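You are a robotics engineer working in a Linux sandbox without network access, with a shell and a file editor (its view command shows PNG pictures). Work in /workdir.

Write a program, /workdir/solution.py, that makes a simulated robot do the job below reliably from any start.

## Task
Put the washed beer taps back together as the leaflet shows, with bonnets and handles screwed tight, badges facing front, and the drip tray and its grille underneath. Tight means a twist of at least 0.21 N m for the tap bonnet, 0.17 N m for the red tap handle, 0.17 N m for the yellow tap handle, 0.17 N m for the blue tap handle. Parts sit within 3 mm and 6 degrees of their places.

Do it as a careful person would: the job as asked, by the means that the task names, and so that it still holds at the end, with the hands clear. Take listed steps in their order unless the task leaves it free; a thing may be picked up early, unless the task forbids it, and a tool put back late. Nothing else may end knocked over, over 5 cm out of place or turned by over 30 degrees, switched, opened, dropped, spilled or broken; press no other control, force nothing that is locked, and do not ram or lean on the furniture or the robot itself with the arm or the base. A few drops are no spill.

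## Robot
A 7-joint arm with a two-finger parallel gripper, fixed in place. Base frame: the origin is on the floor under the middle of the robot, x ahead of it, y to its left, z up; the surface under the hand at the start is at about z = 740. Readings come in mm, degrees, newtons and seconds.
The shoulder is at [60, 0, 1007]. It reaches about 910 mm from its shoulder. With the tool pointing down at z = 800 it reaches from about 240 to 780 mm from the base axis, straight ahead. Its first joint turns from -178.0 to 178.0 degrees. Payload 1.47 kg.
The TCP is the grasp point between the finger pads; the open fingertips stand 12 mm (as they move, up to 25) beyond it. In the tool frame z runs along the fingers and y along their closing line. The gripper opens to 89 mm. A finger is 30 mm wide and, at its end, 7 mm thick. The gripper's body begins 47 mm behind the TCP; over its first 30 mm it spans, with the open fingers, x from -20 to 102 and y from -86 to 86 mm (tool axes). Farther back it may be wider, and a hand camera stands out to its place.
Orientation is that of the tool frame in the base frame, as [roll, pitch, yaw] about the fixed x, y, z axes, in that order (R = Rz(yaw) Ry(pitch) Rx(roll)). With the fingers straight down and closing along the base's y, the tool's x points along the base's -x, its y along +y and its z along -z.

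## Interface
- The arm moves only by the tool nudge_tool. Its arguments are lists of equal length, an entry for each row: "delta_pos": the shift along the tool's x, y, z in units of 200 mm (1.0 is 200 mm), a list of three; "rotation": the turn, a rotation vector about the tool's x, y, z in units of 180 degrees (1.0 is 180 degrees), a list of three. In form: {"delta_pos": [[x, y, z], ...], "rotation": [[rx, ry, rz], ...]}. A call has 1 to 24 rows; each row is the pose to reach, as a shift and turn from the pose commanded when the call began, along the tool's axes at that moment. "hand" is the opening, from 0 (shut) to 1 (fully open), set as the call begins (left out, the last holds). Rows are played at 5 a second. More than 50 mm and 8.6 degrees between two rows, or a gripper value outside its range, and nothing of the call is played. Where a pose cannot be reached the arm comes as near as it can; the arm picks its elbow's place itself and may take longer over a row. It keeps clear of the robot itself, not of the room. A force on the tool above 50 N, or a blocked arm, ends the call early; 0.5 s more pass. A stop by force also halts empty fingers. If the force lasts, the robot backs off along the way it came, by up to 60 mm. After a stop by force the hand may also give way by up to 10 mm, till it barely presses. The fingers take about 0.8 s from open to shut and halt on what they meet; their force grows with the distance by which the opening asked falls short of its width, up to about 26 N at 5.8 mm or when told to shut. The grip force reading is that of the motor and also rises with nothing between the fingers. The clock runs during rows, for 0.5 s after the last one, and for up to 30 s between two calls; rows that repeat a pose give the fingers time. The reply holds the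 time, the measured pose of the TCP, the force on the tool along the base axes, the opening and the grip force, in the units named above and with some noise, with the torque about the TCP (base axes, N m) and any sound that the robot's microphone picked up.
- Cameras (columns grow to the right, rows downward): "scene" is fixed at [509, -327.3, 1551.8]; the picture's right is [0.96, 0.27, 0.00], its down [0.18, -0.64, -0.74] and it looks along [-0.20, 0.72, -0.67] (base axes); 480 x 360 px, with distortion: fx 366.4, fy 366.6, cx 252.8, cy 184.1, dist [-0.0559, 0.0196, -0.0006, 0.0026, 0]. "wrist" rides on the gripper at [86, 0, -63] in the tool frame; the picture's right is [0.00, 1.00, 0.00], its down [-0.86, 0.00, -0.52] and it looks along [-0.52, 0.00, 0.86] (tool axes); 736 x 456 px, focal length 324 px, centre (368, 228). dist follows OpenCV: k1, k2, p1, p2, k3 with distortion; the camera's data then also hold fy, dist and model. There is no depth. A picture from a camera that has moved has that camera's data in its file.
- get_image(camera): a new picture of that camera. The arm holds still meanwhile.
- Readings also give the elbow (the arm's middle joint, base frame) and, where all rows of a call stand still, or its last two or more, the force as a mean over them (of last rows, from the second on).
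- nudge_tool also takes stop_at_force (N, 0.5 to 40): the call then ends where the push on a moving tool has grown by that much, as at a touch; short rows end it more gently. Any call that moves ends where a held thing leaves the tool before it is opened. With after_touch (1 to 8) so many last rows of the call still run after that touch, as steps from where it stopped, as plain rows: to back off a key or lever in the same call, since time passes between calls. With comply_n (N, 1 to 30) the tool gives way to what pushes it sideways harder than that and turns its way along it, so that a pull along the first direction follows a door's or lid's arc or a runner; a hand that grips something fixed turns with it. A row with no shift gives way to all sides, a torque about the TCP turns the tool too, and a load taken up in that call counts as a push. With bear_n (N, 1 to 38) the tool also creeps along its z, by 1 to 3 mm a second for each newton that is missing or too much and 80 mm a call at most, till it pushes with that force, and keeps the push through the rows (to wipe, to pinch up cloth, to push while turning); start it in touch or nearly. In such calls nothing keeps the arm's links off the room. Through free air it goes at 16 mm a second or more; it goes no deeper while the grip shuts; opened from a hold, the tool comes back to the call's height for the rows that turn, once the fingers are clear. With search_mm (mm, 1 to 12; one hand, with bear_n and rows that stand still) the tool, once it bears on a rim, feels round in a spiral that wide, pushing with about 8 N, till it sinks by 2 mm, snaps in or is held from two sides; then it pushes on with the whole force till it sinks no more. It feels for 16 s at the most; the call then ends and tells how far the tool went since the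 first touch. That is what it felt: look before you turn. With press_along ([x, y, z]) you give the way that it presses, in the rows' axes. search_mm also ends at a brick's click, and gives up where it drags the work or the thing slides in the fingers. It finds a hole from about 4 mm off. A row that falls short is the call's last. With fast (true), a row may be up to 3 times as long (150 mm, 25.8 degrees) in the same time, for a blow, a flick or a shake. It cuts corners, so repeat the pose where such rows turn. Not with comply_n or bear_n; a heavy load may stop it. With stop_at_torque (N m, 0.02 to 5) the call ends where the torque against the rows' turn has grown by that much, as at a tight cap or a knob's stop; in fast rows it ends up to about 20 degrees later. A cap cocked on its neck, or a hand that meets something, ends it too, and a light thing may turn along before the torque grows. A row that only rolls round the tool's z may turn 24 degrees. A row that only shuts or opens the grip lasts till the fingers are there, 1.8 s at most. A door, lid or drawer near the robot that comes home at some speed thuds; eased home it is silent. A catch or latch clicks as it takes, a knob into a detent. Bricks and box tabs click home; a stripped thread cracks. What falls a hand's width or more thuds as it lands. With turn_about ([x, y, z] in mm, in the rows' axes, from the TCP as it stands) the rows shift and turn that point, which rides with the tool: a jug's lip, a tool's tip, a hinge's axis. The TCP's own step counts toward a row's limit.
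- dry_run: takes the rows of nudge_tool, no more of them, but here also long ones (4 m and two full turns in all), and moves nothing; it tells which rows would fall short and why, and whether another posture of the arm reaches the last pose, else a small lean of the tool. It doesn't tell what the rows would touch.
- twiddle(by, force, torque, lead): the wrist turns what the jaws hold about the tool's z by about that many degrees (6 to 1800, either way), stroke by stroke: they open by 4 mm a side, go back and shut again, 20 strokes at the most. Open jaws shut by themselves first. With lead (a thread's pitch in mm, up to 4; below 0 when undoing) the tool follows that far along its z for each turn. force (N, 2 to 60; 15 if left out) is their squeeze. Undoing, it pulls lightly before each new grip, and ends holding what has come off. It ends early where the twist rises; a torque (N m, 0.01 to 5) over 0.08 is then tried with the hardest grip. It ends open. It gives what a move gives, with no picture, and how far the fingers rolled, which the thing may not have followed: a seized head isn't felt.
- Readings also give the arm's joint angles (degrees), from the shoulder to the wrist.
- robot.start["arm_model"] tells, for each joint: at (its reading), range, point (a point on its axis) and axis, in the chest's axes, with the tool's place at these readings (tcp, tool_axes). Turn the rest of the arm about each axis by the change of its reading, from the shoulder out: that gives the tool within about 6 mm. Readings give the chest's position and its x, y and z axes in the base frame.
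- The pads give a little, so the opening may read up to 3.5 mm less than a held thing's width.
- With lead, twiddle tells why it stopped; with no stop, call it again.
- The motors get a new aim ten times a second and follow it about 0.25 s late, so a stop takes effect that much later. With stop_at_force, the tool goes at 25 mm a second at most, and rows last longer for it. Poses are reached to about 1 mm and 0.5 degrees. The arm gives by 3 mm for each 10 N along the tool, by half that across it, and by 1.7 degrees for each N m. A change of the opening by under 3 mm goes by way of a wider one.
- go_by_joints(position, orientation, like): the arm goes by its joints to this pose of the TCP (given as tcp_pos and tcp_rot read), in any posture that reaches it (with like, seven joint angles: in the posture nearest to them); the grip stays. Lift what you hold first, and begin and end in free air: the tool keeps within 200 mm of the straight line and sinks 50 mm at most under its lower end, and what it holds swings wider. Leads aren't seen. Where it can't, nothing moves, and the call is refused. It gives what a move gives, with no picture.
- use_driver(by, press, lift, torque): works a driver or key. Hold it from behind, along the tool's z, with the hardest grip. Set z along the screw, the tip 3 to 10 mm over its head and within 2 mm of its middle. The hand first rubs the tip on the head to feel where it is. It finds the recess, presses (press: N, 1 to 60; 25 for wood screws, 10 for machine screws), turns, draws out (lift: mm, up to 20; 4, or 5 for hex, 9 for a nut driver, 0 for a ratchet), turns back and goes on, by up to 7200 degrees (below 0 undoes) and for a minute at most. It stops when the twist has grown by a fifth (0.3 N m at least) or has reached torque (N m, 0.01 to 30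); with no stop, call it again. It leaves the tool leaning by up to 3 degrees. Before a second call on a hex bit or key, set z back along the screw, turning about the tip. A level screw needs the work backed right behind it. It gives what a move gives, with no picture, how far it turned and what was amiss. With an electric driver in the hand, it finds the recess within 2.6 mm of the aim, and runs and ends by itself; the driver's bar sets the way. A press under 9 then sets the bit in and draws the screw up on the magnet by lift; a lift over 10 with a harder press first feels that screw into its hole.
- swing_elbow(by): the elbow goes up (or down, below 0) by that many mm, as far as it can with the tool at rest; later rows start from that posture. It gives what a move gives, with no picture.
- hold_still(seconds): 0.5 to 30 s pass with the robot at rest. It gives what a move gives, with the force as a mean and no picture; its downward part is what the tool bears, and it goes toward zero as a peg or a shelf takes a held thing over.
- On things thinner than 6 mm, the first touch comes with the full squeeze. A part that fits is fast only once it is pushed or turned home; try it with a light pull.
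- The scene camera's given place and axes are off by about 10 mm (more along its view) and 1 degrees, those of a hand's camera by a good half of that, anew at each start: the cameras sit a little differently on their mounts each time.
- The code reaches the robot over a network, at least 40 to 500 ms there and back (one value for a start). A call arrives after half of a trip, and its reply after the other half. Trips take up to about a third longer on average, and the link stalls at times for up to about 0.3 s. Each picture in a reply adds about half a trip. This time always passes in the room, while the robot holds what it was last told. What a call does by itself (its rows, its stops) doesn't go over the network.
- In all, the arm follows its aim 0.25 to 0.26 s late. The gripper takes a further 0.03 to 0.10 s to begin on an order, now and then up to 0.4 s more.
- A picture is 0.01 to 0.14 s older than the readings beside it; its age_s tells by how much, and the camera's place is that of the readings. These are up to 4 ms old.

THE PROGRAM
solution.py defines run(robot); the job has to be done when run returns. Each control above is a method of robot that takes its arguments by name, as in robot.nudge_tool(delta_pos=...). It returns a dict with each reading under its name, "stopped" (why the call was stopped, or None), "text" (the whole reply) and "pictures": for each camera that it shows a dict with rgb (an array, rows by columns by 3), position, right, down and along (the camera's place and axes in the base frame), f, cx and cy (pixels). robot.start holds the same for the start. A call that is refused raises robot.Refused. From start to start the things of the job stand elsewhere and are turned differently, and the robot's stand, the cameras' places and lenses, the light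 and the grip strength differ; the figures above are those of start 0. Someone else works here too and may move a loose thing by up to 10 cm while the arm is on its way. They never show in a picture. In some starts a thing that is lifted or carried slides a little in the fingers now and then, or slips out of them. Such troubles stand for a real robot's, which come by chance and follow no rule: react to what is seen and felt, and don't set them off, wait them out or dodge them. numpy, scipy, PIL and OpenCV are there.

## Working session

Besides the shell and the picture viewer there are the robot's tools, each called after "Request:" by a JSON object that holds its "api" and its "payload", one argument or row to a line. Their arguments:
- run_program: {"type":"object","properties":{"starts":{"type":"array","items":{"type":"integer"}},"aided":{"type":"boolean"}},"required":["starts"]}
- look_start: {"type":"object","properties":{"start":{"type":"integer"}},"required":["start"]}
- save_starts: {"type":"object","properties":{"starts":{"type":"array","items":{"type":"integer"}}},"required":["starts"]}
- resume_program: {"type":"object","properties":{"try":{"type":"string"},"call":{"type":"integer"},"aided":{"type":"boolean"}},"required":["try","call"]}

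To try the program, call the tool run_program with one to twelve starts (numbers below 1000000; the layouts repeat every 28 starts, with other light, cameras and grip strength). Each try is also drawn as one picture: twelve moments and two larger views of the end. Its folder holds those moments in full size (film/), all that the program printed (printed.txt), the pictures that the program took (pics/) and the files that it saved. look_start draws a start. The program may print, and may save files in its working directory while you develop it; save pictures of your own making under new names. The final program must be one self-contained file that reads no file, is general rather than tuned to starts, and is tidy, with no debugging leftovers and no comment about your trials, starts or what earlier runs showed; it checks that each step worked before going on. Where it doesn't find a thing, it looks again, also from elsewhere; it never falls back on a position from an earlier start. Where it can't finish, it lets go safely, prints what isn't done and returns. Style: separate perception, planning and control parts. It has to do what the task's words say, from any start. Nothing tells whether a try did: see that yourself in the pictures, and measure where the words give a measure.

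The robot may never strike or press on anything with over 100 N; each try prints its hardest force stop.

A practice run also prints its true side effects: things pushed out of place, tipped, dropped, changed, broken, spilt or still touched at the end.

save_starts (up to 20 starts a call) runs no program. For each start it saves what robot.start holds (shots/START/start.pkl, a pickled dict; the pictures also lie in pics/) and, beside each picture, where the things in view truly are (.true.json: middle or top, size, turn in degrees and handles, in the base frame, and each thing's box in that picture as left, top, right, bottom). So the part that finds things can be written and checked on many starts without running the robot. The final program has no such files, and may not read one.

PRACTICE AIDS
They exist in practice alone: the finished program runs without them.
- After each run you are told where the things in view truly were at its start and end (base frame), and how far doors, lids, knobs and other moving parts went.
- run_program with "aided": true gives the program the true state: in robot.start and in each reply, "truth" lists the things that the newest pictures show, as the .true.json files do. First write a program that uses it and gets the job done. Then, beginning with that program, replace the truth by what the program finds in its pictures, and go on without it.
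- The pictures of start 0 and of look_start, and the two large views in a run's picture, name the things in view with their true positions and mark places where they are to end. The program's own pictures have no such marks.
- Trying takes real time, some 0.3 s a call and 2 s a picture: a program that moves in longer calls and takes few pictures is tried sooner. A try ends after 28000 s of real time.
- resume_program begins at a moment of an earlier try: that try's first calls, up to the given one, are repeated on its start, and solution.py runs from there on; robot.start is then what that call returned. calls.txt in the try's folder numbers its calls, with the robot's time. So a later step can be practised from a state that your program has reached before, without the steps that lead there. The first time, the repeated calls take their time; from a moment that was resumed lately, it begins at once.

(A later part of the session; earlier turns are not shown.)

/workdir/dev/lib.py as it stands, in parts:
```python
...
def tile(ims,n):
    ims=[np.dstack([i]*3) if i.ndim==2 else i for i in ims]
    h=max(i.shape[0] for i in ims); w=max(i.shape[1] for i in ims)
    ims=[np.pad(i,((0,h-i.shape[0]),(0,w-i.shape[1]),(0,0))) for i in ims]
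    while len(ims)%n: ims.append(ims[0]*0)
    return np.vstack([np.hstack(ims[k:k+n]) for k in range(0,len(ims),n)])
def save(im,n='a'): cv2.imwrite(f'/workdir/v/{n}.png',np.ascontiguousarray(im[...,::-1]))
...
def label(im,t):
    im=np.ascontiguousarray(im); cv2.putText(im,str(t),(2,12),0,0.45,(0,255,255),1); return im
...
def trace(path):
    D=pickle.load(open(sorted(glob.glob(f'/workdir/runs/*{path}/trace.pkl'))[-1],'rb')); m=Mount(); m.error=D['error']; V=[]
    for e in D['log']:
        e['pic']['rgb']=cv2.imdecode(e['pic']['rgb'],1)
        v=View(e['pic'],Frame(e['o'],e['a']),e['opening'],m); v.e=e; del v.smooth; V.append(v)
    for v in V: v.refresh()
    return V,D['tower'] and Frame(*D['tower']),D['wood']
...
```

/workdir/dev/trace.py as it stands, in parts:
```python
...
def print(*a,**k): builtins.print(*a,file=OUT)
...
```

```bash
cd /workdir; cat src/65_grips.py src/70_arm.py
```

```text
# ======================================================================================
# Planning: how to hold the things
# ======================================================================================

WIDTH = {"washer": 19.0, "seal": 19.0, "collar": 19.0, "bonnet": 30.0, "handle": 25.0, "badge": 58.0,
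         "tray": TRAY_WALL, "grille": 2 * FIN_HALF[1]}
PLAY = {"washer": 12.0, "seal": 12.0, "collar": 12.0, "bonnet": 12.0, "handle": 14.0, "badge": 10.0,
        "tray": 20.0, "grille": 18.0}
HOVER = {"washer": 24.0, "seal": 24.0, "collar": 24.0, "bonnet": 34.0, "handle": 36.0, "badge": 55.0,
         "tray": 38.0, "grille": 32.0}
PITCHES = {"ring": (0, -10, -20, -30, -40, -48, -54, -58, -62), "bonnet": (0, -8, -16, -24, -34, -45, -55, -62),
           "handle": (0, -8, -16, -24, -32, -40, -50), "badge": (-30, -20, -40, -10, -50, -60), "tray": (0,),
           "grille": (-55, -50, -60)}
TURNING_PITCHES = (-62, -55, -45, -30, 0, 12, 20, 28, 36)
SCREWED = ("bonnet", "handle")
PAD_HALF, TIP_LIFT, TRAY_STAGE = 15.0, 1.5, 28.0


@dataclass
class Grip:
    """Where the tool shuts on a thing, how wide and from how high it comes, and what speaks against it."""
    pose: Pose
    opening: float
    hover: float
    cost: float = 0.0


def pinch(point, yaw, pitch, width, along=0.0):
    """The pose with a point between the fingertips' edges, so far along them from their middles."""
    axes = Pose(point, yaw, pitch).axes
    return unwound(Pose(point - fingertip_depth(width) * axes[:, 2] - along * axes[:, 0], yaw, pitch))


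def faces_robot(frame):
    """Whether a frame's -x side is the one that is nearer to the robot."""
    return abs(wrap(frame.yaw - azimuth(frame.origin))) < 90


def ring_grips(thing, pitch, cramped):
    width, opening, hover = WIDTH[thing.kind], WIDTH[thing.kind] + PLAY[thing.kind], HOVER[thing.kind]
    slope = np.radians(max(abs(pitch), 0.1))
    from_corner = np.clip(1.6 / np.tan(slope) - 0.9, 0.0, PAD_HALF)
    ways = [(TIP_LIFT, from_corner - PAD_HALF, opening, 0.0)]
    if cramped:
        ways = [(TIP_LIFT, from_corner - PAD_HALF, width + 7, 1.5),
                (PLATE_TOP + TIP_LIFT, from_corner - PAD_HALF, opening - 3, 14.0 - HEIGHT[thing.kind])]
        ways += [(TIP_LIFT, along, opening - 3, 1.0) for along in (-10.0, 10.0) if pitch == 0]
    return [Grip(pinch(thing.frame.outer((lift + from_corner * np.sin(slope)) * UP), yaw, pitch, width, along),
                 wide, hover - 10 * cramped, cost)
            for lift, along, wide, cost in ways for yaw in range(0, 360, 5 if cramped else 10)]


def knob_grips(thing, pitch, cramped):
    """For a handle that stands, or a bonnet on either of its ends."""
    kind, width = thing.kind, WIDTH[thing.kind]
    height = {"bonnet": max(12.0, 5.0 + PAD_HALF * np.sin(np.radians(abs(pitch)))), "handle": 62.0}[kind]
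    point = thing.middle + (height - HEIGHT[kind] / 2) * UP
    return [Grip(pinch(point, yaw, pitch, width), width + PLAY[kind] - 5 * cramped, HOVER[kind] - 10 * cramped, 1.5 * cramped)
            for yaw in range(0, 360, 10)]


def badge_grips(thing, pitch, cramped):
    """Across the disc, from the side of its face; if cramped, also along a slanted diameter."""
    level = pinch(np.zeros(3), 180, pitch, WIDTH["badge"])
    level = level.shifted(7.0 * level.axes[:, 2]).frame
    return [Grip(unwound(Pose.of(thing.frame @ Frame(BADGE_CENTRE * UP, turn_by([slant, 0, 0])) @ level, 0.0)),
                 WIDTH["badge"] + PLAY["badge"], HOVER["badge"] - 25 * cramped, 0.05 * abs(slant) + 0.02 * abs(pitch + 30))
            for slant in (range(-40, 41, 10) if cramped else [0])]


def pan_grips(thing, pitch, cramped):
    """The tray by its front wall, the grille by one of its fins."""
    kind, frame, width = thing.kind, thing.frame, WIDTH[thing.kind]
    opening = width + PLAY[kind] - 10 * cramped
    if not faces_robot(frame):
        frame = frame @ Frame.flat(0, 0, 0, 180)
    if kind == "tray":
        wall = frame.outer((TRAY_WALL / 2 - TRAY_HALF[0], 0, 8.0))
        return [Grip(pinch(wall, frame.yaw + turn, pitch, width), opening, HOVER[kind]) for turn in (-90, 90)]
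    corners = [frame.outer((-6, y, GRILLE_TOP + TIP_LIFT)) for y in (-FIN_Y, FIN_Y)]
    return [Grip(replace(pinch(corner, frame.yaw - 180, pitch, width, -PAD_HALF), bent_up=True), opening, HOVER[kind])
            for corner in corners]


def lying_grips(thing, pitch, cramped):
    """Across a thing that lies on its side, leaning along it, with the pads' low corners beside it."""
    kind, width = thing.kind, WIDTH[thing.kind]
    spot = thing.frame.outer({"handle": 64.0, "badge": BADGE_CENTRE}.get(kind, HEIGHT[kind] / 2) * UP)
    rise = {"handle": 11.5, "badge": BADGE_HALF}.get(kind, width / 2) - TIP_LIFT
    slope, side = np.radians(max(abs(pitch), 0.1)), np.copysign(1.0, pitch)
    ahead, behind = min(rise / np.tan(slope), 2 * PAD_HALF * np.cos(slope)), rise * np.tan(slope)
    ways = [(0.0, 0.0)] + [(lift, 0.4 * lift) for lift in (3.5, 7.0) if cramped and lift < rise - 1]
    return [Grip(pinch(spot + (lift - rise) * UP - side * (ahead - behind) / 2 * heading(yaw), yaw, pitch, width, side * PAD_HALF),
                 width + 14 - 7 * cramped, rise + width / 2 + 14 - 8 * cramped, cost + 1.5 * cramped)
            for yaw in bearing(thing.axis) + np.array([0, 180]) for lift, cost in ways]


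def grips(thing, pitch, cramped=False):
    """Ways to hold a thing with this pitch; if cramped, ways that need less room."""
    if thing.lying:
        return lying_grips(thing, pitch, cramped)
    kinds = {"bonnet": knob_grips, "handle": knob_grips, "badge": badge_grips, "tray": pan_grips, "grille": pan_grips}
    return kinds.get(thing.kind, ring_grips)(thing, pitch, cramped)


# ======================================================================================
# Planning: how to bring the things to their seats
# ======================================================================================

YAW_STEP, LONGEST_STROKE, SHORTEST_STROKE = 10, 180, 50
ENOUGH, STEEPEST = 7.0, 80.0


@dataclass
class Placing:
    """A tool pose with the part on its seat, and how far it can be screwed from there."""
    pose: Pose
    score: float
    stroke: float = 0.0


def seating(seat, held, bent_up=False):
    """The tool pose that puts a held thing on a seat."""
    return unwound(Pose.of(seat @ held.inverse(), 0.0, bent_up))


def entry_height(kind):
    """How far over its seat a part is brought before it is lowered."""
    return {"badge": 24.0, "tray": 20.0, "grille": 18.0}.get(kind, STUD_TOP + 8.0 - SEAT[kind])


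def plan_placing(scene, thing, tap, pose):
    """The best way to seat a thing that the tool holds from this pose, or None."""
    kind, held, seat = thing.kind, pose.frame.inverse() @ thing.frame, scene.seat(thing.kind, tap)
    room = Room(scene.solids(thing, None if kind == "badge" else tap), scene.floor, WIDTH[kind] + PLAY[kind] / 2)
    if (seat @ held.inverse()).axes[2, 2] > -np.cos(np.radians(STEEPEST)):
        return None

    def clearance(seated):
        return min(ENOUGH, room.clearance(*(seated.raised(share * entry_height(kind)) for share in (0, 0.5, 1))))

    if kind in ("badge", "tray", "grille"):
        flip = 180.0 * (kind != "badge" and not faces_robot(thing.frame))
        seat = seat @ Frame.flat(-TRAY_STAGE * (kind == "tray"), 0, 0, flip)
        options = [Placing(seated, clearance(seated)) for seated in (seating(seat, held, bent) for bent in (pose.bent_up, True))]
        return next((option for option in options if option.score > -1.5), None)

    middle = seating(seat, held)
    middle = middle.turned_about(seat.origin, azimuth(seat.origin) - 180 - middle.yaw)
    poses = [middle.turned_about(seat.origin, turn) for turn in range(170, -171, -YAW_STEP)]
    gaps = np.array([clearance(seated) for seated in poses])
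    options = []
    for first, seated in enumerate(poses):
        if gaps[first] > 0.5:
            options.append(Placing(seated, gaps[first] - 0.004 * abs(seated.yaw - pose.yaw) - 6.0 * (kind in SCREWED)))
        for stroke in range(SHORTEST_STROKE, LONGEST_STROKE + 1, YAW_STEP) if kind in SCREWED else ():
            swept = gaps[first:first + stroke // YAW_STEP + 1]
            if len(swept) > stroke // YAW_STEP and swept.min() > 1.0:
                off_middle = abs(seated.yaw - stroke / 2 - middle.yaw)
                options.append(Placing(seated, swept.min() / 2 + 0.025 * stroke - 0.002 * off_middle, stroke))
    return max(options, key=lambda option: option.score, default=None)


def lean_cost(thing, pitch):
    if thing.lying or thing.kind in ("badge", "grille"):
        return 0.0
    return (0.12 if thing.kind in SCREWED else 0.06) * abs(pitch)


def free_grips(scene, thing, pitch, cramped):
    """The grips with this pitch that nothing is in the way of, the best first."""
    solids, found = scene.solids(thing), []
    room = lru_cache(lambda opening: Room(solids, scene.floor, opening))
    for grip in grips(thing, pitch, cramped):
        gap = room(grip.opening).clearance(*(grip.pose.raised(share * grip.hover) for share in (0, 0.5, 1.1)))
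        if gap > 0.3:
            posture = Posture.of(grip.pose)
            strain = 0.004 * abs(posture.twist + 60) + 0.1 * max(posture.stretch - 620, 0)
            found.append(replace(grip, cost=grip.cost + max(ENOUGH - gap, 0) + strain + lean_cost(thing, pitch)))
    return sorted(found, key=lambda grip: grip.cost)


def plan_transfer(scene, thing, tap):
    """The best grip for taking a loose thing straight to its seat, or None."""
    kind, best = thing.kind, None
    for cramped in (False, True):
        for pitch in TURNING_PITCHES if thing.lying else PITCHES["ring" if kind in RINGS else kind]:
            if best and best.cost < lean_cost(thing, pitch) + 1.0 + 4.0 * cramped:
                break
            alike = not thing.lying and kind in RINGS + SCREWED
            for grip in free_grips(scene, thing, pitch, cramped)[:1 if alike else None]:
                placing = plan_placing(scene, thing, tap, grip.pose)
                if placing:
                    grip.cost += max(ENOUGH - placing.score, 0) / 2 + 3.0 * (placing.pose.bent_up != grip.pose.bent_up)
                    best = grip if best is None or grip.cost < best.cost else best
    return best


def plan_strokes(scene, thing, tap):
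    """The best way to take hold of a part that is on its thread and turn it, or None."""
    options = []
    for pitch in PITCHES[thing.kind][:5]:
        placing = plan_placing(scene, thing, tap, grips(thing, pitch)[0].pose)
        if placing and placing.stroke:
            options.append(replace(placing, score=placing.score - 1.5 * lean_cost(thing, pitch)))
    return max(options, key=lambda option: option.score, default=None)


def plan_badges(scene):
    """The order of the badges in which they are least in each other's way."""
    @lru_cache
    def cost(colour, before):
        supposed = scene
        for other in before:
            for badge in supposed.loose("badge", other):
                supposed, _ = supposed.supposing(badge, scene.seat("badge", other), other)
        grip = next((plan_transfer(supposed, badge, colour) for badge in supposed.loose("badge", colour)), None)
        return grip.cost if grip else 100.0

    return min(permutations(TAP_Y), key=lambda order: sum(cost(colour, frozenset(order[:i])) ** 2 for i, colour in enumerate(order)))


def stopovers(scene, thing, pose):
    """Tool poses at which a thing that is held from this pose rests on the bench or in its rack."""
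    held = pose.frame.inverse() @ thing.frame
    tilt = np.degrees(np.arctan2(held.axes[0, 2], -held.axes[2, 2]))
    if thing.kind == "badge":
        yield from (seating(slot @ Frame.flat(0, 0, 0, flip), held) for slot in scene.free_slots(thing) for flip in (0, 180))
    balls = np.vstack([solid.balls(2.0) for solid in thing.body])
    for spot, quarter, yaw in product(scene.free_spots(thing), (0, 1, -1, 2, -2), range(0, 360, 30)):
        tool = Pose(np.zeros(3), azimuth(spot) - 180 + wrap(yaw), tilt + 90 * quarter)
        rest = replace(thing, frame=tool.frame @ held)
        stable = {"badge": rest.lying, "handle": rest.axis[2] > -0.5, "bonnet": True}.get(thing.kind, not rest.lying)
        if stable and -64 < tool.pitch < 45:
            lowest = np.min(rest.frame.outer(balls[:, :3])[:, 2] - balls[:, 3])
            yield unwound(tool.shifted(spot - rest.middle * [1, 1, 0] - lowest * UP))


def plan_stopover(scene, thing, tap, pose):
    """Where to set a held thing down, and what it then costs to take it to its seat; or None."""
    held, options = pose.frame.inverse() @ thing.frame, []
    room = Room(scene.solids(thing), scene.floor, WIDTH[thing.kind] + 8)
    for rest in stopovers(scene, thing, pose):
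        gap = room.clearance(*(rest.raised(rise) for rise in (0.5, 20, 40)))
        if gap > 0.5:
            grip = plan_transfer(*scene.supposing(thing, rest.frame @ held), tap)
            options.append((rest, max(ENOUGH - gap, 0) + (grip.cost if grip else 50.0)))
            if options[-1][1] < 9.0 or sum(cost < 50 for _, cost in options) > 3 or len(options) > 40:
                break
    return min(options, key=lambda option: option[1], default=None)


def plan_detour(scene, thing, tap):
    """A grip for moving or turning a thing that can't be taken straight to its seat, or None."""
    options = []
    for cramped, pitch in product((False, True), TURNING_PITCHES):
        for grip in free_grips(scene, thing, pitch, cramped)[:2 if thing.lying else 1]:
            stopover = plan_stopover(scene, thing, tap, grip.pose)
            options += [replace(grip, cost=grip.cost + stopover[1])] if stopover else []
        if any(grip.cost < 18.0 for grip in options):
            break
    return min(options, key=lambda grip: grip.cost, default=None)


# ======================================================================================
# Control: the arm
# ======================================================================================

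ROW_SHIFT, ROW_TURN, ROW_ROLL, MOST_ROWS = 48.0, 8.2, 22.0, 24


class Trouble(Exception):
    """A step did not go as it should."""


class Slipped(Trouble):
    """What the hand held is no longer in it."""


class Arm:
    """Moves the tool through poses in the base frame and takes pictures."""

    def __init__(self, robot):
        self.robot = robot
        self.mount = Mount()
        self.reading = robot.start
        self.aim = Pose.of(self.tool, 0.0)

    @property
    def tool(self):
        axes = Rotation.from_euler("xyz", self.reading["tcp_rot"], degrees=True).as_matrix()
        return Frame(np.array(self.reading["tcp_pos"], float), axes)

    @property
    def pose(self):
        return Pose.of(self.tool, self.aim.yaw, self.aim.bent_up)

    @property
    def opening(self):
        return float(self.reading["opening"])

    @property
    def force(self):
        return np.array(self.reading["force"], float)

    def play(self, poses, opening=None, **options):
        """Run one call through these poses; True if it got to their end."""
        start = self.aim.frame
        rows = [start.inverse() @ pose.frame for pose in poses]
        if opening is not None:
            options["hand"] = float(np.clip(opening / FULL_OPENING, 0.0, 1.0))
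        reply = self.robot.nudge_tool(delta_pos=[(row.origin / 200).tolist() for row in rows],
                                      rotation=[(turn_vector(row.axes) / 180).tolist() for row in rows],
                                      **options)
        self.reading, self.aim = reply, poses[-1]
        done = not reply["stopped"] and "out of reach" not in reply["text"]
        return self.check(done and "bear_n" not in options)

    def check(self, arrived):
        """Take note of where a call has left the tool, and of whether its load is still there."""
        if not arrived:
            self.aim = self.pose
        if "left the tool" in (self.reading["stopped"] or ""):
            raise Slipped("it slipped out of the fingers")
        return arrived

    def rows_to(self, start, end, step):
        """Poses on the straight way between two poses, with a soft start and end."""
        shift = np.linalg.norm(end.point - start.point)
        lean = np.hypot(end.pitch - start.pitch, end.roll - start.roll)
        turn = abs(end.yaw - start.yaw)
        upright = max(abs(start.pitch), abs(start.roll), lean, shift) < 0.01
        length = max(shift / step, turn / ROW_ROLL if upright else (turn + lean) / ROW_TURN)
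        ease = [0.3, 0.65] if length > 1.5 and step > 15 else []
        steps = np.array(ease + [1.0] * max(1, int(np.ceil(length - 2 * sum(ease)))) + ease[::-1])
        return [start.towards(end, share) for share in np.cumsum(steps) / steps.sum()]

    def go(self, *waypoints, step=ROW_SHIFT, rest=1, opening=None, **options):
        """Go straight from waypoint to waypoint; True if nothing stopped the tool."""
        rows = []
        for waypoint in waypoints:
            rows += self.rows_to(rows[-1] if rows else self.aim, waypoint, step)
        rows += [waypoints[-1]] * rest
        while rows:
            count = sum(1 for _ in takewhile(lambda row: abs(row.yaw - self.aim.yaw) < 170, rows[:MOST_ROWS]))
            if not self.play(rows[:count], opening, **options):
                return False
            rows, opening = rows[count:], None
        return True

    def move(self, *waypoints, **options):
        """Like go, for ways that ought to be free."""
        if not self.go(*waypoints, **options):
            miss = np.linalg.norm(self.pose.point - waypoints[-1].point)
            if self.reading["stopped"] or miss > 4.0:
                raise Trouble(f"a move ended {miss:.0f} mm short: {self.reading['stopped'] or 'out of reach'}")

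    def true_up(self):
        """In free air, take out any lasting offset between the aim and the measured pose."""
        target, misses = self.aim, []
        for rise in (8.0, 4.0, 0.0):
            self.move(target.raised(rise), step=3.0)
            misses.append(self.pose.point - self.aim.point)
        note(self, f"true up {np.array(misses).tolist()}")
        self.aim = replace(self.pose, point=target.point + np.mean(misses, axis=0))
        self.move(target, step=3.0)

    def set_opening(self, opening):
        self.play([self.aim] * 2, opening)
        return self.opening

    def raise_elbow(self):
        """Bring the elbow back over the line from the shoulder to the wrist, if it has strayed."""
        side = heading(azimuth(Posture.of(self.aim).wrist) + 90)
        if abs((np.array(self.reading["elbow"]) - SHOULDER) @ side) > 45:
            self.reading = self.robot.swing_elbow(by=150)

    def jump(self, pose):
        """Go by the joints to a pose in free air."""
        angles = Rotation.from_matrix(pose.axes).as_euler("xyz", degrees=True)
        self.reading = self.robot.go_by_joints(position=pose.point.tolist(), orientation=angles.tolist(),
                                               like=[float(angle) for angle in Posture.of(pose).joints])
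        self.aim = pose
        self.check(not self.reading["stopped"])
        self.true_up()

    def look(self):
        picture = self.robot.get_image(camera="wrist")["pictures"]["wrist"]
        return View(picture, self.tool, self.opening, self.mount)
```

```bash
cd /workdir; cat src/75_hand.py src/80_fitting.py src/90_run.py; cat dev/trace.py dev/short.py dev/lib.py build.sh
```

```text
# ======================================================================================
# Control: looking round, fetching and carrying
# ======================================================================================

# Tool poses in the tower's frame (point, yaw, pitch) from which the whole work place is seen.
SURVEY = [((-215, 30, 330), -30, 22), ((-270, 220, 330), -25, 10), ((-290, 290, 290), -5, 0),
          ((-230, -190, 330), -50, 0), ((-230, -260, 330), -130, -10), ((-60, -290, 310), -180, -28),
          ((-15, 0, 320), -180, -30), ((-150, 230, 320), -180, -20), ((-250, 130, 330), -270, 0),
          ((-110, -190, 330), -265, 22)]


def within_reach(pose):
    """The pose, turned and drawn in as far as the arm needs."""
    for _ in range(40):
        posture = Posture.of(pose)
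        if abs(posture.twist) > WIDEST_TWIST - 8:
            pose = replace(pose, yaw=pose.yaw + 4 * np.sign(posture.twist))
        elif posture.stretch > LONGEST_STRETCH - 14:
            pose = pose.shifted(-10 * heading(azimuth(pose.point)))
    return pose


def survey_poses(tower):
    return [within_reach(Pose(tower.outer(point), tower.yaw + yaw, pitch)) for point, yaw, pitch in SURVEY]


def first_survey(arm):
    """Find the tower from high up, look at the bench from all round it, and build the scene."""
    views, sightings = [], []
    for side in (20, 60, -25, 0, 40, -50):
        pose = Pose(SHOULDER * [1, 1, 0] + 340 * heading(side) + (NOMINAL_BENCH_Z + 430) * UP, side - 40.0)
        (arm.move if views else arm.jump)(pose)
        views.append(arm.look())
        sightings.append(find_tower(views[-1]))
        if sightings[-1][1] > 0.75:
            break
    rough, score = max(sightings, key=lambda sighting: sighting[1])
    if score < 0.55:
        raise Trouble("the tower is nowhere to be seen")
    sweep = len(views)
    for pose in survey_poses(rough):
        arm.move(pose, rest=2)
        views.append(arm.look())
    calibrate(arm.mount, views)
    tower, support = refine_tower(views[sweep:], rough)
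    if support < GOOD_SUPPORT:
        raise Trouble("the tower's place could not be measured")
    scene = Scene(tower, views[sweep:])
    scene.take_stock(views[sweep:])
    return scene


class Hand:
    """Goes about the scene without touching it, takes things up and sets them down."""

    def __init__(self, arm, scene):
        self.arm, self.scene = arm, scene
        self.thing, self.held = None, None

    def room(self, opening):
        load = [solid.within(self.held) for solid in self.thing.body] if self.thing else []
        return Room(self.scene.solids(self.thing), self.scene.floor, opening, load)

    def travel(self, goal, opening=None):
        arm = self.arm
        if goal.bent_up != arm.aim.bent_up:
            tower = self.scene.tower
            spot = tower.outer((-90, np.copysign(290, tower.inner(goal.point)[1] - 150), 280))
            switch = within_reach(unwound(Pose(spot, azimuth(spot) - 180, -15.0)))
            postures = [switch, replace(switch, pitch=-80.0, bent_up=True)]
            self.travel(postures[arm.aim.bent_up], opening)
            arm.jump(postures[goal.bent_up])
        way = self.room(max(arm.opening, opening or 0.0)).route(arm.aim, goal)
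        if way is None:
            raise Trouble("there is no clear way")
        if len(way) > 1 and not self.thing:
            arm.move(way[0], opening=opening, rest=0)
            arm.raise_elbow()
            way, opening = way[1:], None
        arm.move(*way, opening=opening)
        arm.raise_elbow()
        if self.thing and arm.opening < WIDTH[self.thing.kind] - 4:
            raise Slipped("it slipped out of the fingers")

    def look_from(self, poses):
        """Pictures from these poses, each raised as far as is needed to be well clear."""
        views, room = [], self.room(FULL_OPENING)
        for pose in poses:
            raised = (within_reach(pose.raised(rise)) for rise in range(0, 200, 20))
            clear = next((higher for higher in raised if room.clearance(higher) > 15), None)
            if clear:
                self.travel(clear, FULL_OPENING if self.room(FULL_OPENING).clearance(self.arm.aim, strict=False) > 2 else None)
                if self.arm.opening < FULL_OPENING - 5:
                    self.arm.set_opening(FULL_OPENING)
                views.append(self.arm.look())
        return views

    def look_around(self, point):
        """Pictures of a spot from three sides."""
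        back = azimuth(point) - 180
        above = point + 170 * UP
        return self.look_from([Pose(above - 20 * heading(back + turn), back + turn, -12.0) for turn in (70, 0, -70)])

    def take_stock(self):
        self.scene.take_stock(self.look_from(survey_poses(self.scene.tower)))

    def choose(self, things, tap):
        """Of some things, the one that is easiest to get, and its grip."""
        for plan in (plan_transfer, plan_detour):
            options = [(thing, plan(self.scene, thing, tap)) for thing in things]
            options = [(thing, grip) for thing, grip in options if grip]
            if options:
                return min(options, key=lambda option: option[1].cost)
        raise Trouble("it is out of reach" if things else "it is nowhere to be seen")

    def fetch(self, kind, tap):
        """Take up a part of this kind, after a last look at it from close by."""
        arm, scene = self.arm, self.scene
        thing, grip = self.choose(scene.loose(kind, tap), tap)
        for _ in range(6):
            self.travel(grip.pose.raised(grip.hover), grip.opening)
            before = thing.frame
            if not (scene.find_again(thing, [arm.look()], 40) or scene.find_again(thing, self.look_around(thing.middle), 140)):
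                raise Trouble("it is no longer where it was")
            change = thing.frame @ before.inverse()
            note(arm, f"shift {thing.frame.origin - before.origin} turn {turn_vector(change.axes)}")
            if np.linalg.norm(thing.frame.origin - before.origin) < 3.0 and np.linalg.norm(turn_vector(change.axes)) < 5.0:
                if np.linalg.norm(arm.aim.point - grip.pose.point) < grip.hover + 5:
                    pose = Pose.of(change @ grip.pose.frame, grip.pose.yaw, grip.pose.bent_up)
                    return self.grasp(thing, replace(grip, pose=pose))
            thing, grip = self.choose([thing], tap)
        raise Trouble("it does not keep still")

    def grasp(self, thing, grip):
        arm, pose = self.arm, grip.pose
        arm.go(pose.raised(grip.hover - 3), pose.raised(3.0), pose, step=5.0, stop_at_force=5)
        note(arm, f"miss {arm.pose.point - pose.point}")
        if arm.pose.point[2] - pose.point[2] > 3.0:
            raise Trouble("the fingers met something on their way down to it")
        if abs(arm.set_opening(0.0) - WIDTH[thing.kind] + 0.5) > 2.2:
            raise Trouble(f"the fingers shut to {arm.opening:.1f} mm on it")
        self.thing, self.held = thing, pose.frame.inverse() @ thing.frame
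        self.held.origin[[0, 2]] += (pose.point - arm.pose.point) @ pose.axes[:, [0, 2]]
        if not arm.go(pose.raised(1.1 * grip.hover), step=10.0, stop_at_force=12, rest=0):
            raise Trouble("it does not come free")

    def lower(self, rest, force, below=3.0):
        """Lower the load till it rests; returns how high over the given pose the tool then is."""
        arm, slow = self.arm, rest.raised(5.0)
        if arm.aim.point[2] < slow.point[2] + 3 or arm.go(slow, step=5.0, stop_at_force=force, rest=0):
            arm.go(rest.raised(-below), step=2.0, stop_at_force=force)
        return arm.pose.point[2] - rest.point[2]

    def release(self, play):
        thing, self.thing = self.thing, None
        thing.frame = self.arm.tool @ self.held
        self.arm.set_opening(WIDTH[thing.kind] + play)

    def set_down(self, tap):
        """Set the load down where it is easy to take up again."""
        arm, thing = self.arm, self.thing
        thing.frame = arm.tool @ self.held
        stopover = plan_stopover(self.scene, thing, tap, arm.pose)
        if stopover is None:
            raise Trouble("there is no room to set it down")
        self.travel(stopover[0].raised(35))
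        self.lower(stopover[0], 5)
        self.release(8)
        arm.move(arm.aim.raised(45), step=15.0)


# ======================================================================================
# Control: fitting the parts
# ======================================================================================

THREAD_PITCH, THREAD_LENGTH = 1.5, 4.5
TIGHT = {"bonnet": 0.21, "handle": 0.17}
SNUG = 0.12


class Fitter:
    """Puts the part that the hand holds in its place, and checks that it is there."""

    def __init__(self, hand, tap):
        self.hand, self.arm, self.scene = hand, hand.arm, hand.scene
        self.thing, self.kind, self.tap = hand.thing, hand.thing.kind, tap
        self.seat = self.scene.seat(self.kind, tap)
        self.turned = 0.0

    def fit(self):
        """False if the part can't be seated the way it is held."""
        self.thing.frame = self.arm.tool @ self.hand.held
        placing = plan_placing(self.scene, self.thing, self.tap, self.arm.pose)
        if placing is None:
            return False
        self.hand.travel(placing.pose.raised(entry_height(self.kind)))
        steps = {"badge": self.plug, "bonnet": self.screw, "handle": self.screw, "tray": self.slide_in, "grille": self.lay_in}
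        steps.get(self.kind, self.slip_on)(placing)
        self.thing.fitted_at = self.tap
        return True

    def feel_in(self, seated, slack):
        """Lower the part, and feel for the way wherever it catches more than slack over its seat."""
        arm, height = self.arm, self.hand.lower(seated, 8)
        for _ in range(3):
            if height < slack:
                break
            note(arm, f"catches at {height:.1f} off {arm.pose.point - seated.point}")
            arm.look()
            arm.play([arm.aim] * 3, bear_n=8, search_mm=5, press_along=(-UP @ arm.aim.axes).tolist())
            note(arm, f"searched {arm.pose.point - seated.point} " + arm.reading["text"][:360].replace("\n", " "))
            seated = arm.aim.at_height(seated.point[2])
            height = self.hand.lower(seated, 8)
        note(arm, f"{self.thing.name} rests at {height:.1f} off {(arm.pose.point - seated.point)[:2]}")
        if height >= slack:
            raise Trouble("it does not go in")
        return height

    def inspect(self, free):
        """Measure in pictures where the part sits."""
        found, support = refined(replace(self.thing, frame=self.seat), [self.arm.look()], free)
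        miss = self.seat.inverse() @ found.frame
        note(self.arm, f"inspect {self.thing.name} {miss.origin} {turn_vector(miss.axes)} support {support:.2f}")
        self.thing.frame = self.seat
        return found.frame

    def withdraw(self, rise):
        self.arm.move(self.arm.aim.raised(rise), step=20.0)

    def slip_on(self, placing):
        self.feel_in(placing.pose, STUD_TOP - SEAT[self.kind] - 8.0)
        self.hand.release(7)
        self.withdraw(entry_height(self.kind) + 8)
        self.inspect("z")

    def plug(self, placing):
        self.feel_in(placing.pose, 4.0)
        self.hand.release(6)
        self.withdraw(55)
        self.inspect("zb")

    def stroke(self, angle, step, **options):
        """Shut the fingers and turn the part clockwise by up to an angle; True if it went all the way."""
        arm, start = self.arm, self.arm.aim
        turns = np.linspace(0, angle, int(np.ceil(angle / step)) + 1)
        rows = [start.turned_about(self.seat.origin, -turn).raised(-THREAD_PITCH * turn / 360) for turn in turns]
        free = arm.play(rows[:1] + rows, 0.0, fast=abs(start.pitch) > 0.1, **options)
        note(arm, f"{self.turned:.0f} + {start.yaw - arm.aim.yaw:.0f} pitch {arm.aim.pitch:.0f}")
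        self.turned += start.yaw - arm.aim.yaw
        if abs(arm.opening - WIDTH[self.kind]) > 3.0:
            raise Trouble("it is not on its thread")
        return free

    def next_stroke(self, strokes, angle, step, **options):
        """Open the fingers, turn them back, and make a stroke."""
        arm = self.arm
        start = strokes.pose.raised(max(THREAD_LENGTH - THREAD_PITCH * self.turned / 360, 0.0))
        back = start.yaw - arm.aim.yaw
        shares = np.linspace(1, 0, int(abs(back) / 21) + 2)[1:]
        rows = [start.turned_about(self.seat.origin, -back * share) for share in shares]
        arm.play([arm.aim] + rows, WIDTH[self.kind] + 8, fast=True)
        return self.stroke(min(angle, strokes.stroke), step, **options)

    def screw(self, placing):
        arm, kind = self.arm, self.kind
        self.feel_in(placing.pose.raised(THREAD_LENGTH), 4.0)
        if placing.stroke:
            self.stroke(placing.stroke, 15.0, stop_at_torque=SNUG)
        self.hand.release(8)
        self.thing.frame = self.seat
        strokes = plan_strokes(self.scene, self.thing, self.tap)
        if abs(strokes.pose.pitch - arm.aim.pitch) > 1.5:
            self.withdraw(entry_height(kind))
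            self.hand.travel(strokes.pose.raised(entry_height(kind) + THREAD_LENGTH))
            arm.move(strokes.pose.raised(THREAD_LENGTH), step=15.0)
        while self.turned < 1800:
            if not self.next_stroke(strokes, LONGEST_STROKE, 17.0, stop_at_torque=SNUG):
                spy(arm, kind)
                if not self.next_stroke(strokes, 88, 22.0, stop_at_torque=TIGHT[kind] + 0.03):
                    break
        spy(arm, kind)
        self.next_stroke(strokes, 66, 22.0)
        arm.set_opening(WIDTH[kind] + 8)
        self.withdraw(entry_height(kind) + 15)
        self.inspect("z")
        spy(arm, kind, False)

    def slide_in(self, placing):
        arm, tower = self.arm, self.scene.tower
        height = self.hand.lower(placing.pose, 5)
        note(arm, f"tray rests at {height:.1f}")
        self.hand.release(13)
        self.withdraw(30)
        behind = TRAY_X - TRAY_HALF[0] - TRAY_STAGE - 20
        pusher = unwound(Pose(tower.outer((behind, 0, 12 + fingertip_depth(0))), tower.yaw - 90, 0.0, 15.0))
        self.hand.travel(pusher.raised(35), 0.0)
        arm.move(pusher, step=15.0)
        arm.go(pusher.shifted(55 * tower.axes[:, 0]), step=4.0, stop_at_force=8)
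        note(arm, f"pushed {tower.inner(arm.pose.point)}")
        arm.move(pusher, pusher.raised(35), step=15.0)
        self.thing.frame = self.inspect("xyc")

    def lay_in(self, placing):
        height = self.hand.lower(placing.pose, 4, below=8.0)
        note(self.arm, f"grille rests at {height:.1f} off {self.arm.pose.point - placing.pose.point}")
        self.hand.release(9)
        self.arm.move(self.arm.aim.raised(20), self.arm.aim.raised(30).shifted(-80 * self.scene.tower.axes[:, 0]), step=15.0)
        self.inspect("xyc")


# ======================================================================================
# The job
# ======================================================================================

LOWER_PARTS = ("washer", "seal", "bonnet", "collar")
AFTER_BADGES = ([(kind, "blue") for kind in LOWER_PARTS + ("handle",)]
                + [(kind, tap) for tap in ("yellow", "red") for kind in LOWER_PARTS]
                + [("handle", "yellow"), ("handle", "red"), ("tray", "holder"), ("grille", "holder")])


def do_step(hand, kind, tap):
    for attempt in range(3):
        try:
            hand.fetch(kind, tap)
            if Fitter(hand, tap).fit():
                return True
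            hand.set_down(tap)
        except Trouble as trouble:
            note(hand.arm, f"TROUBLE {trouble} at {hand.scene.tower.inner(hand.arm.pose.point)}")
            hand.arm.look()
            if str(trouble) in ("it is nowhere to be seen", "it is out of reach"):
                return False
            if hand.thing and not isinstance(trouble, Slipped):
                hand.arm.move(hand.arm.aim.raised(30))
                hand.set_down(tap)
                continue
            hand.thing = None
            hand.arm.set_opening(hand.arm.opening + 8)
            hand.arm.move(hand.arm.aim.raised(30))
            hand.take_stock()
    return False


def run(robot):
    arm = Arm(robot)
    scene = first_survey(arm)
    hand = Hand(arm, scene)
    for kind, tap in ([("badge", tap) for tap in plan_badges(scene)] + AFTER_BADGES)[PICK]:
        if not do_step(hand, kind, tap):
            print("not done:", kind, tap)


# ---- dev tracing ----
import pickle,time,traceback,sys,builtins
LOG=[]; TAG=['']; SC=[None]; PICK=slice(None); OUT=open('log.txt','w',buffering=1)
def print(*a,**k): builtins.print(*a,file=OUT)
np.set_printoptions(precision=1,suppress=True,linewidth=200)
def _look(self):
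    r=self.robot.get_image(camera='wrist'); p=r['pictures']['wrist']
    q=dict(p); q['rgb']=cv2.imencode('.png',p['rgb'])[1]
    h=HAND[0]
    LOG.append(dict(pic=q,o=self.tool.origin,a=self.tool.axes,opening=self.opening,q=self.reading['joint angles'],truth=r.get('truth'),tag=TAG[0],t=self.reading['time_s'],
        held=h and h.thing and (h.thing.kind,h.held.origin.copy(),h.held.axes.copy())))
    self.truth=r.get('truth')
    if h and h.thing and self.truth:
        th=h.thing; mid=(self.tool@h.held).outer(HEIGHT[th.kind]/2*UP)
        c=[t for t in self.truth if np.linalg.norm(t['centre']-mid)<25 and th.kind in t['name']]
        if c: t=min(c,key=lambda t:np.linalg.norm(t['centre']-mid)); print('   in hand off',(t['centre']-mid)@self.tool.axes,'tilt',t['tilt'])
    return View(p,self.tool,self.opening,self.mount)
Arm.look=_look
HAND=[None]
def spy(arm,kind,look=True):
    if look: arm.look()
    c=[t for t in arm.truth or [] if kind in t['name'] and np.linalg.norm((t['centre']-arm.pose.point)[:2])<25 and t['centre'][2]>900]
    print('      spy',[(t['centre'],t['yaw'],t['tilt']) for t in c])
def note(arm,text):
    r=arm.reading
    print(f"   [{len(LOG)}] {r['time_s']:.0f}s",text,'F',r['force'],'Tz',r['ft_torque'][2],'w',r['opening'],r['grasp_force'],(r['stopped'] or '')[8:40])
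_play=Arm.play
def play(self,*a,**k):
    try: return _play(self,*a,**k)
    finally:
        for l in self.reading['text'].split('\n'):
            if 'heard' in l.lower() or 'out of reach' in l: print('      SOUND',f"{self.reading['time_s']:.0f}s",l[:200])
Arm.play=play
_fetch=Hand.fetch
def fetch(self,kind,tap):
    TAG[0]=f'{kind} {tap}'; HAND[0]=self; SC[0]=self.scene; print(kind,tap,f"cpu {time.process_time():.0f}"); _fetch(self,kind,tap)
    a=self.arm; note(a,f"holds {self.scene.tower.inner(self.thing.middle)} axis {self.thing.axis} yaw {a.aim.yaw-self.scene.tower.yaw:.0f} pitch {a.aim.pitch:.0f} q {np.round(a.reading['joint angles']).astype(int)}")
Hand.fetch=fetch
_first=first_survey
def first_survey(arm):
    s=_first(arm); SC[0]=s; print('tower',s.tower.origin,round(s.tower.yaw,2),'mount',arm.mount.error,'missing',s.missing()); return s
_run=run
def run(robot):
    global ARM
    _init=Arm.__init__
    def init(self,robot):
        global ARM; _init(self,robot); ARM=self
    Arm.__init__=init
    try: _run(robot); note(ARM,'END')
    except Exception: print(traceback.format_exc(limit=-4)); note(ARM,'CRASH'); ARM.look()
    finally:
        s=SC[0]
        pickle.dump(dict(log=LOG,error=ARM.mount.error,tower=s and (s.tower.origin,s.tower.axes),wood=s and s.wood),open('trace.pkl','wb'))
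PICK=np.array([0,5,6,7,18,19])
_ls=list
class _L(list):
    def __getitem__(s,k): return [list.__getitem__(s,i) for i in k]
    def __radd__(s,o): return _L(list(o)+list(s))
AFTER_BADGES=_L(AFTER_BADGES)
import glob,pickle,json,sys,time
import numpy as np,cv2
np.set_printoptions(precision=2,suppress=True,linewidth=220)
for _f in sorted(glob.glob('/workdir/src/*.py')): exec(compile(open(_f).read(),_f,'exec'),globals())
def tool_of(r): return Frame(np.array(r['tcp_pos'],float),Rotation.from_euler('xyz',r['tcp_rot'],degrees=True).as_matrix())
def shot(i):
    s=pickle.load(open(f'/workdir/shots/{i}/start.pkl','rb'))
    return View(s['pictures']['wrist'],tool_of(s),s['opening'],Mount())
def truth(i): return json.load(open(f'/workdir/shots/{i}/pics/000_scene.true.json'))['things']
def tile(ims,n):
    ims=[np.dstack([i]*3) if i.ndim==2 else i for i in ims]
    h=max(i.shape[0] for i in ims); w=max(i.shape[1] for i in ims)
    ims=[np.pad(i,((0,h-i.shape[0]),(0,w-i.shape[1]),(0,0))) for i in ims]
    while len(ims)%n: ims.append(ims[0]*0)
    return np.vstack([np.hstack(ims[k:k+n]) for k in range(0,len(ims),n)])
def save(im,n='a'): cv2.imwrite(f'/workdir/v/{n}.png',np.ascontiguousarray(im[...,::-1]))
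def u8(x): return (np.clip(x,0,1)*255).astype(np.uint8)
def label(im,t):
    im=np.ascontiguousarray(im); cv2.putText(im,str(t),(2,12),0,0.45,(0,255,255),1); return im
def loadrun(path,cal=None):
    L=pickle.load(open(sorted(glob.glob(f'/workdir/runs/{path}*log.pkl' if path.endswith("/") else f'/workdir/runs/{path}*/log.pkl'))[-1] if not path.endswith('.pkl') else path,'rb')); m=Mount()
    V=[View(e['pic'],Frame(e['o'],e['a']),e['opening'],m) for e in L]
    for v,e in zip(V,L): v.e=e
    if cal: calibrate(m,V[:cal])
    for v in V: v.refresh()
    return V
def overlay(v,frame,shape,s=1,im=None,col=(0,255,0)):
    if im is None: im=cv2.resize(v.rgb,None,fx=s,fy=s,interpolation=cv2.INTER_CUBIC)
    o=shape(frame.inner(v.eye))
    for p in (v.project(frame.outer(o[:,:3]))+0.5)*s-0.5:
        if abs(p).max()<1e4: cv2.circle(im,(int(round(p[0])),int(round(p[1]))),0,col,-1)
    return im
SURV=[0,1,3,4,6,8,9,12,17,21,23,24,26]
def cached(i):
    err,T=pickle.load(open(f'/workdir/dev/cache/{i}.pkl','rb'))
    V=loadrun(f'00[89]_start{i}/')
    V[0].mount.error=err
    for v in V: v.refresh()
    return V[-7:],Frame(*T)
def showlog(path,idx=None,crop=None,n=3,s=1.0,name='a'):
    V=loadrun(path)
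    ims=[]
    for k,v in enumerate(V):
        if idx is not None and k not in idx: continue
        im=v.rgb if crop is None else v.rgb[crop[1]:crop[3],crop[0]:crop[2]]
        im=cv2.resize(im,None,fx=s,fy=s,interpolation=cv2.INTER_CUBIC if s>1 else cv2.INTER_AREA)
        ims.append(label(im,f"{k} {v.e.get('tag')}"))
    save(tile(ims,n),name); return V
def survey(i): return loadrun(f'0[12][890]_start{112+i}/')
def alltruth(V):
    out=[]
    for v in V:
        for t in v.e['truth'] or []:
            if not any(o['name']==t['name'] and np.linalg.norm(np.subtract(o['centre'],t['centre']))<3 for o in out): out.append(t)
    return out
LAY=[i for i in range(28) if i not in (17,19)]
def cached2(i):
    err,T=pickle.load(open(f'/workdir/dev/cache/s{i}.pkl','rb'))
    V=survey(i); V[0].mount.error=err
    for v in V: v.refresh()
    return V[-9:],Frame(*T),alltruth(V)
def overlay(v,frame,shape,s=1,im=None,col=(0,255,0)):
    if im is None: im=cv2.resize(v.rgb,None,fx=s,fy=s,interpolation=cv2.INTER_CUBIC)
    o=shape(frame.inner(v.eye))
    for p in (v.project(frame.outer(o[:,:3]))+0.5)*s-0.5:
        if abs(p).max()<1e4: cv2.circle(im,(int(round(p[0])),int(round(p[1]))),int(s>2),col,-1)
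    return im
def crop(im,c,h):
    im=np.pad(im,((h,h),(h,h),(0,0))); c=np.clip(np.array(c).astype(int),0,[im.shape[1]-2*h,im.shape[0]-2*h])
    return im[c[1]:c[1]+2*h,c[0]:c[0]+2*h]
def trace(path):
    D=pickle.load(open(sorted(glob.glob(f'/workdir/runs/*{path}/trace.pkl'))[-1],'rb')); m=Mount(); m.error=D['error']; V=[]
    for e in D['log']:
        e['pic']['rgb']=cv2.imdecode(e['pic']['rgb'],1)
        v=View(e['pic'],Frame(e['o'],e['a']),e['opening'],m); v.e=e; del v.smooth; V.append(v)
    for v in V: v.refresh()
    return V,D['tower'] and Frame(*D['tower']),D['wood']
def _smooth(self,name):
    if name=='smooth': return cv2.GaussianBlur(self.rgb.astype(np.float32),(0,0),0.6)
View.__getattr__=_smooth
def show(V,idx,box=None,n=4,s=1.0,name='a'):
    save(tile([label(cv2.resize(V[k].rgb if box is None else V[k].rgb[box[1]:box[3],box[0]:box[2]],None,fx=s,fy=s,interpolation=cv2.INTER_CUBIC if s>1 else cv2.INTER_AREA),f"{k} {V[k].e['tag']}") for k in idx],n),name)
#!/bin/bash
# ./build.sh            -> the real program;  ./build.sh dev/x.py -> with a dev tail
cd /workdir; cat src/*.py $@ > solution.py; python3 -m py_compile solution.py && wc -l solution.py
```

```bash
cd /workdir; ls runs | tail -12; ls runs/025_start138 runs/025_start138/film; python3 - <<'E'
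import sys; sys.path.insert(0,'dev')
from lib import *
for s in (138,32):
    V,T,w=trace(f'025_start{s}')
    print(s,len(V),T.origin,T.yaw)
    for v in V[-4:]:
        print(v.e['tag'],v.e['t'])
        for t in v.e['truth'] or []:
            if 'grille' in t['name'] or 'tray' in t['name']: print('    ',t)
E
```

```text
022_start0
022_start1
022_start12
022_start138
022_start21
022_start32
023_start32
024_start32
025_start1
025_start12
025_start138
025_start32
runs/025_start138:
calls.txt
film
film.png
log.txt
pics
printed.txt
solution.py
trace.pkl

runs/025_start138/film:
00_0s.png
01_21s.png
02_41s.png
03_96s.png
04_123s.png
05_154s.png
06_187s.png
07_220s.png
08_259s.png
09_307s.png
10_361s.png
11_422s.png
138 35 [725.41 165.95 738.78] 0.10034831644707314
tray holder 348.9
     {'name': 'drip tray', 'centre': [485.0, 182.0, 752.0], 'size': [216.0, 90.0, 24.0], 'yaw': -93.0, 'tilt': 0, 'foot_top_z': [740.0, 764.0]}
     {'name': 'drip grille', 'centre': [758.0, -147.0, 751.0], 'size': [207.0, 81.0, 22.0], 'yaw': -93.0, 'tilt': 0, 'foot_top_z': [740.0, 762.0]}
tray holder 376.8
     {'name': 'drip tray', 'centre': [619.0, 164.0, 757.0], 'size': [216.0, 90.0, 24.0], 'yaw': -90.0, 'tilt': 0, 'foot_top_z': [745.0, 769.0]}
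     {'name': 'drip grille', 'centre': [758.0, -147.0, 751.0], 'size': [207.0, 81.0, 22.0], 'yaw': -93.0, 'tilt': 0, 'foot_top_z': [740.0, 762.0]}
grille holder 400.6
     {'name': 'drip tray', 'centre': [619.0, 164.0, 757.0], 'size': [216.0, 90.0, 24.0], 'yaw': -90.0, 'tilt': 0, 'foot_top_z': [745.0, 769.0]}
     {'name': 'drip grille', 'centre': [758.0, -147.0, 751.0], 'size': [207.0, 81.0, 22.0], 'yaw': -93.0, 'tilt': 0, 'foot_top_z': [740.0, 762.0]}
grille holder 421.5
     {'name': 'drip tray', 'centre': [619.0, 164.0, 757.0], 'size': [216.0, 90.0, 24.0], 'yaw': -90.0, 'tilt': 0, 'foot_top_z': [745.0, 769.0]}
     {'name': 'drip grille', 'centre': [618.0, 156.0, 770.0], 'size': [207.0, 81.0, 22.0], 'yaw': -90.0, 'tilt': 6, 'foot_top_z': [749.0, 792.0]}
32 28 [624.73 165.05 740.06] -0.012119906820221031
tray holder 270.8
     {'name': 'drip tray', 'centre': [383.0, 160.0, 752.0], 'size': [216.0, 90.0, 24.0], 'yaw': -88.0, 'tilt': 0, 'foot_top_z': [740.0, 764.0]}
     {'name': 'drip grille', 'centre': [652.0, -103.0, 751.0], 'size': [207.0, 81.0, 22.0], 'yaw': -90.0, 'tilt': 0, 'foot_top_z': [740.0, 762.0]}
tray holder 293.9
     {'name': 'drip tray', 'centre': [519.0, 164.0, 757.0], 'size': [216.0, 90.0, 24.0], 'yaw': -90.0, 'tilt': 0, 'foot_top_z': [745.0, 769.0]}
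     {'name': 'drip grille', 'centre': [652.0, -103.0, 751.0], 'size': [207.0, 81.0, 22.0], 'yaw': -90.0, 'tilt': 0, 'foot_top_z': [740.0, 762.0]}
grille holder 314.3
     {'name': 'drip tray', 'centre': [519.0, 164.0, 757.0], 'size': [216.0, 90.0, 24.0], 'yaw': -90.0, 'tilt': 0, 'foot_top_z': [745.0, 769.0]}
     {'name': 'drip grille', 'centre': [652.0, -103.0, 751.0], 'size': [207.0, 81.0, 22.0], 'yaw': -90.0, 'tilt': 0, 'foot_top_z': [740.0, 762.0]}
grille holder 330.9
     {'name': 'drip tray', 'centre': [519.0, 164.0, 757.0], 'size': [216.0, 90.0, 24.0], 'yaw': -90.0, 'tilt': 0, 'foot_top_z': [745.0, 769.0]}
     {'name': 'drip grille', 'centre': [520.0, 168.0, 775.0], 'size': [207.0, 81.0, 22.0], 'yaw': -90.0, 'tilt': 3, 'foot_top_z': [759.0, 791.0]}
```

```bash
cd /workdir; python3 - <<'E'
import sys; sys.path.insert(0,'dev')
from lib import *
ims=[]
for s in (138,32):
    V,T,w=trace(f'025_start{s}')
    for v in V[-3:]: ims.append(label(v.rgb.copy(),f"{s} {v.e['tag']}"))
save(tile([ims[i] for i in (0,3,1,4,2,5)],2))
E
```

```text
(no output)
```

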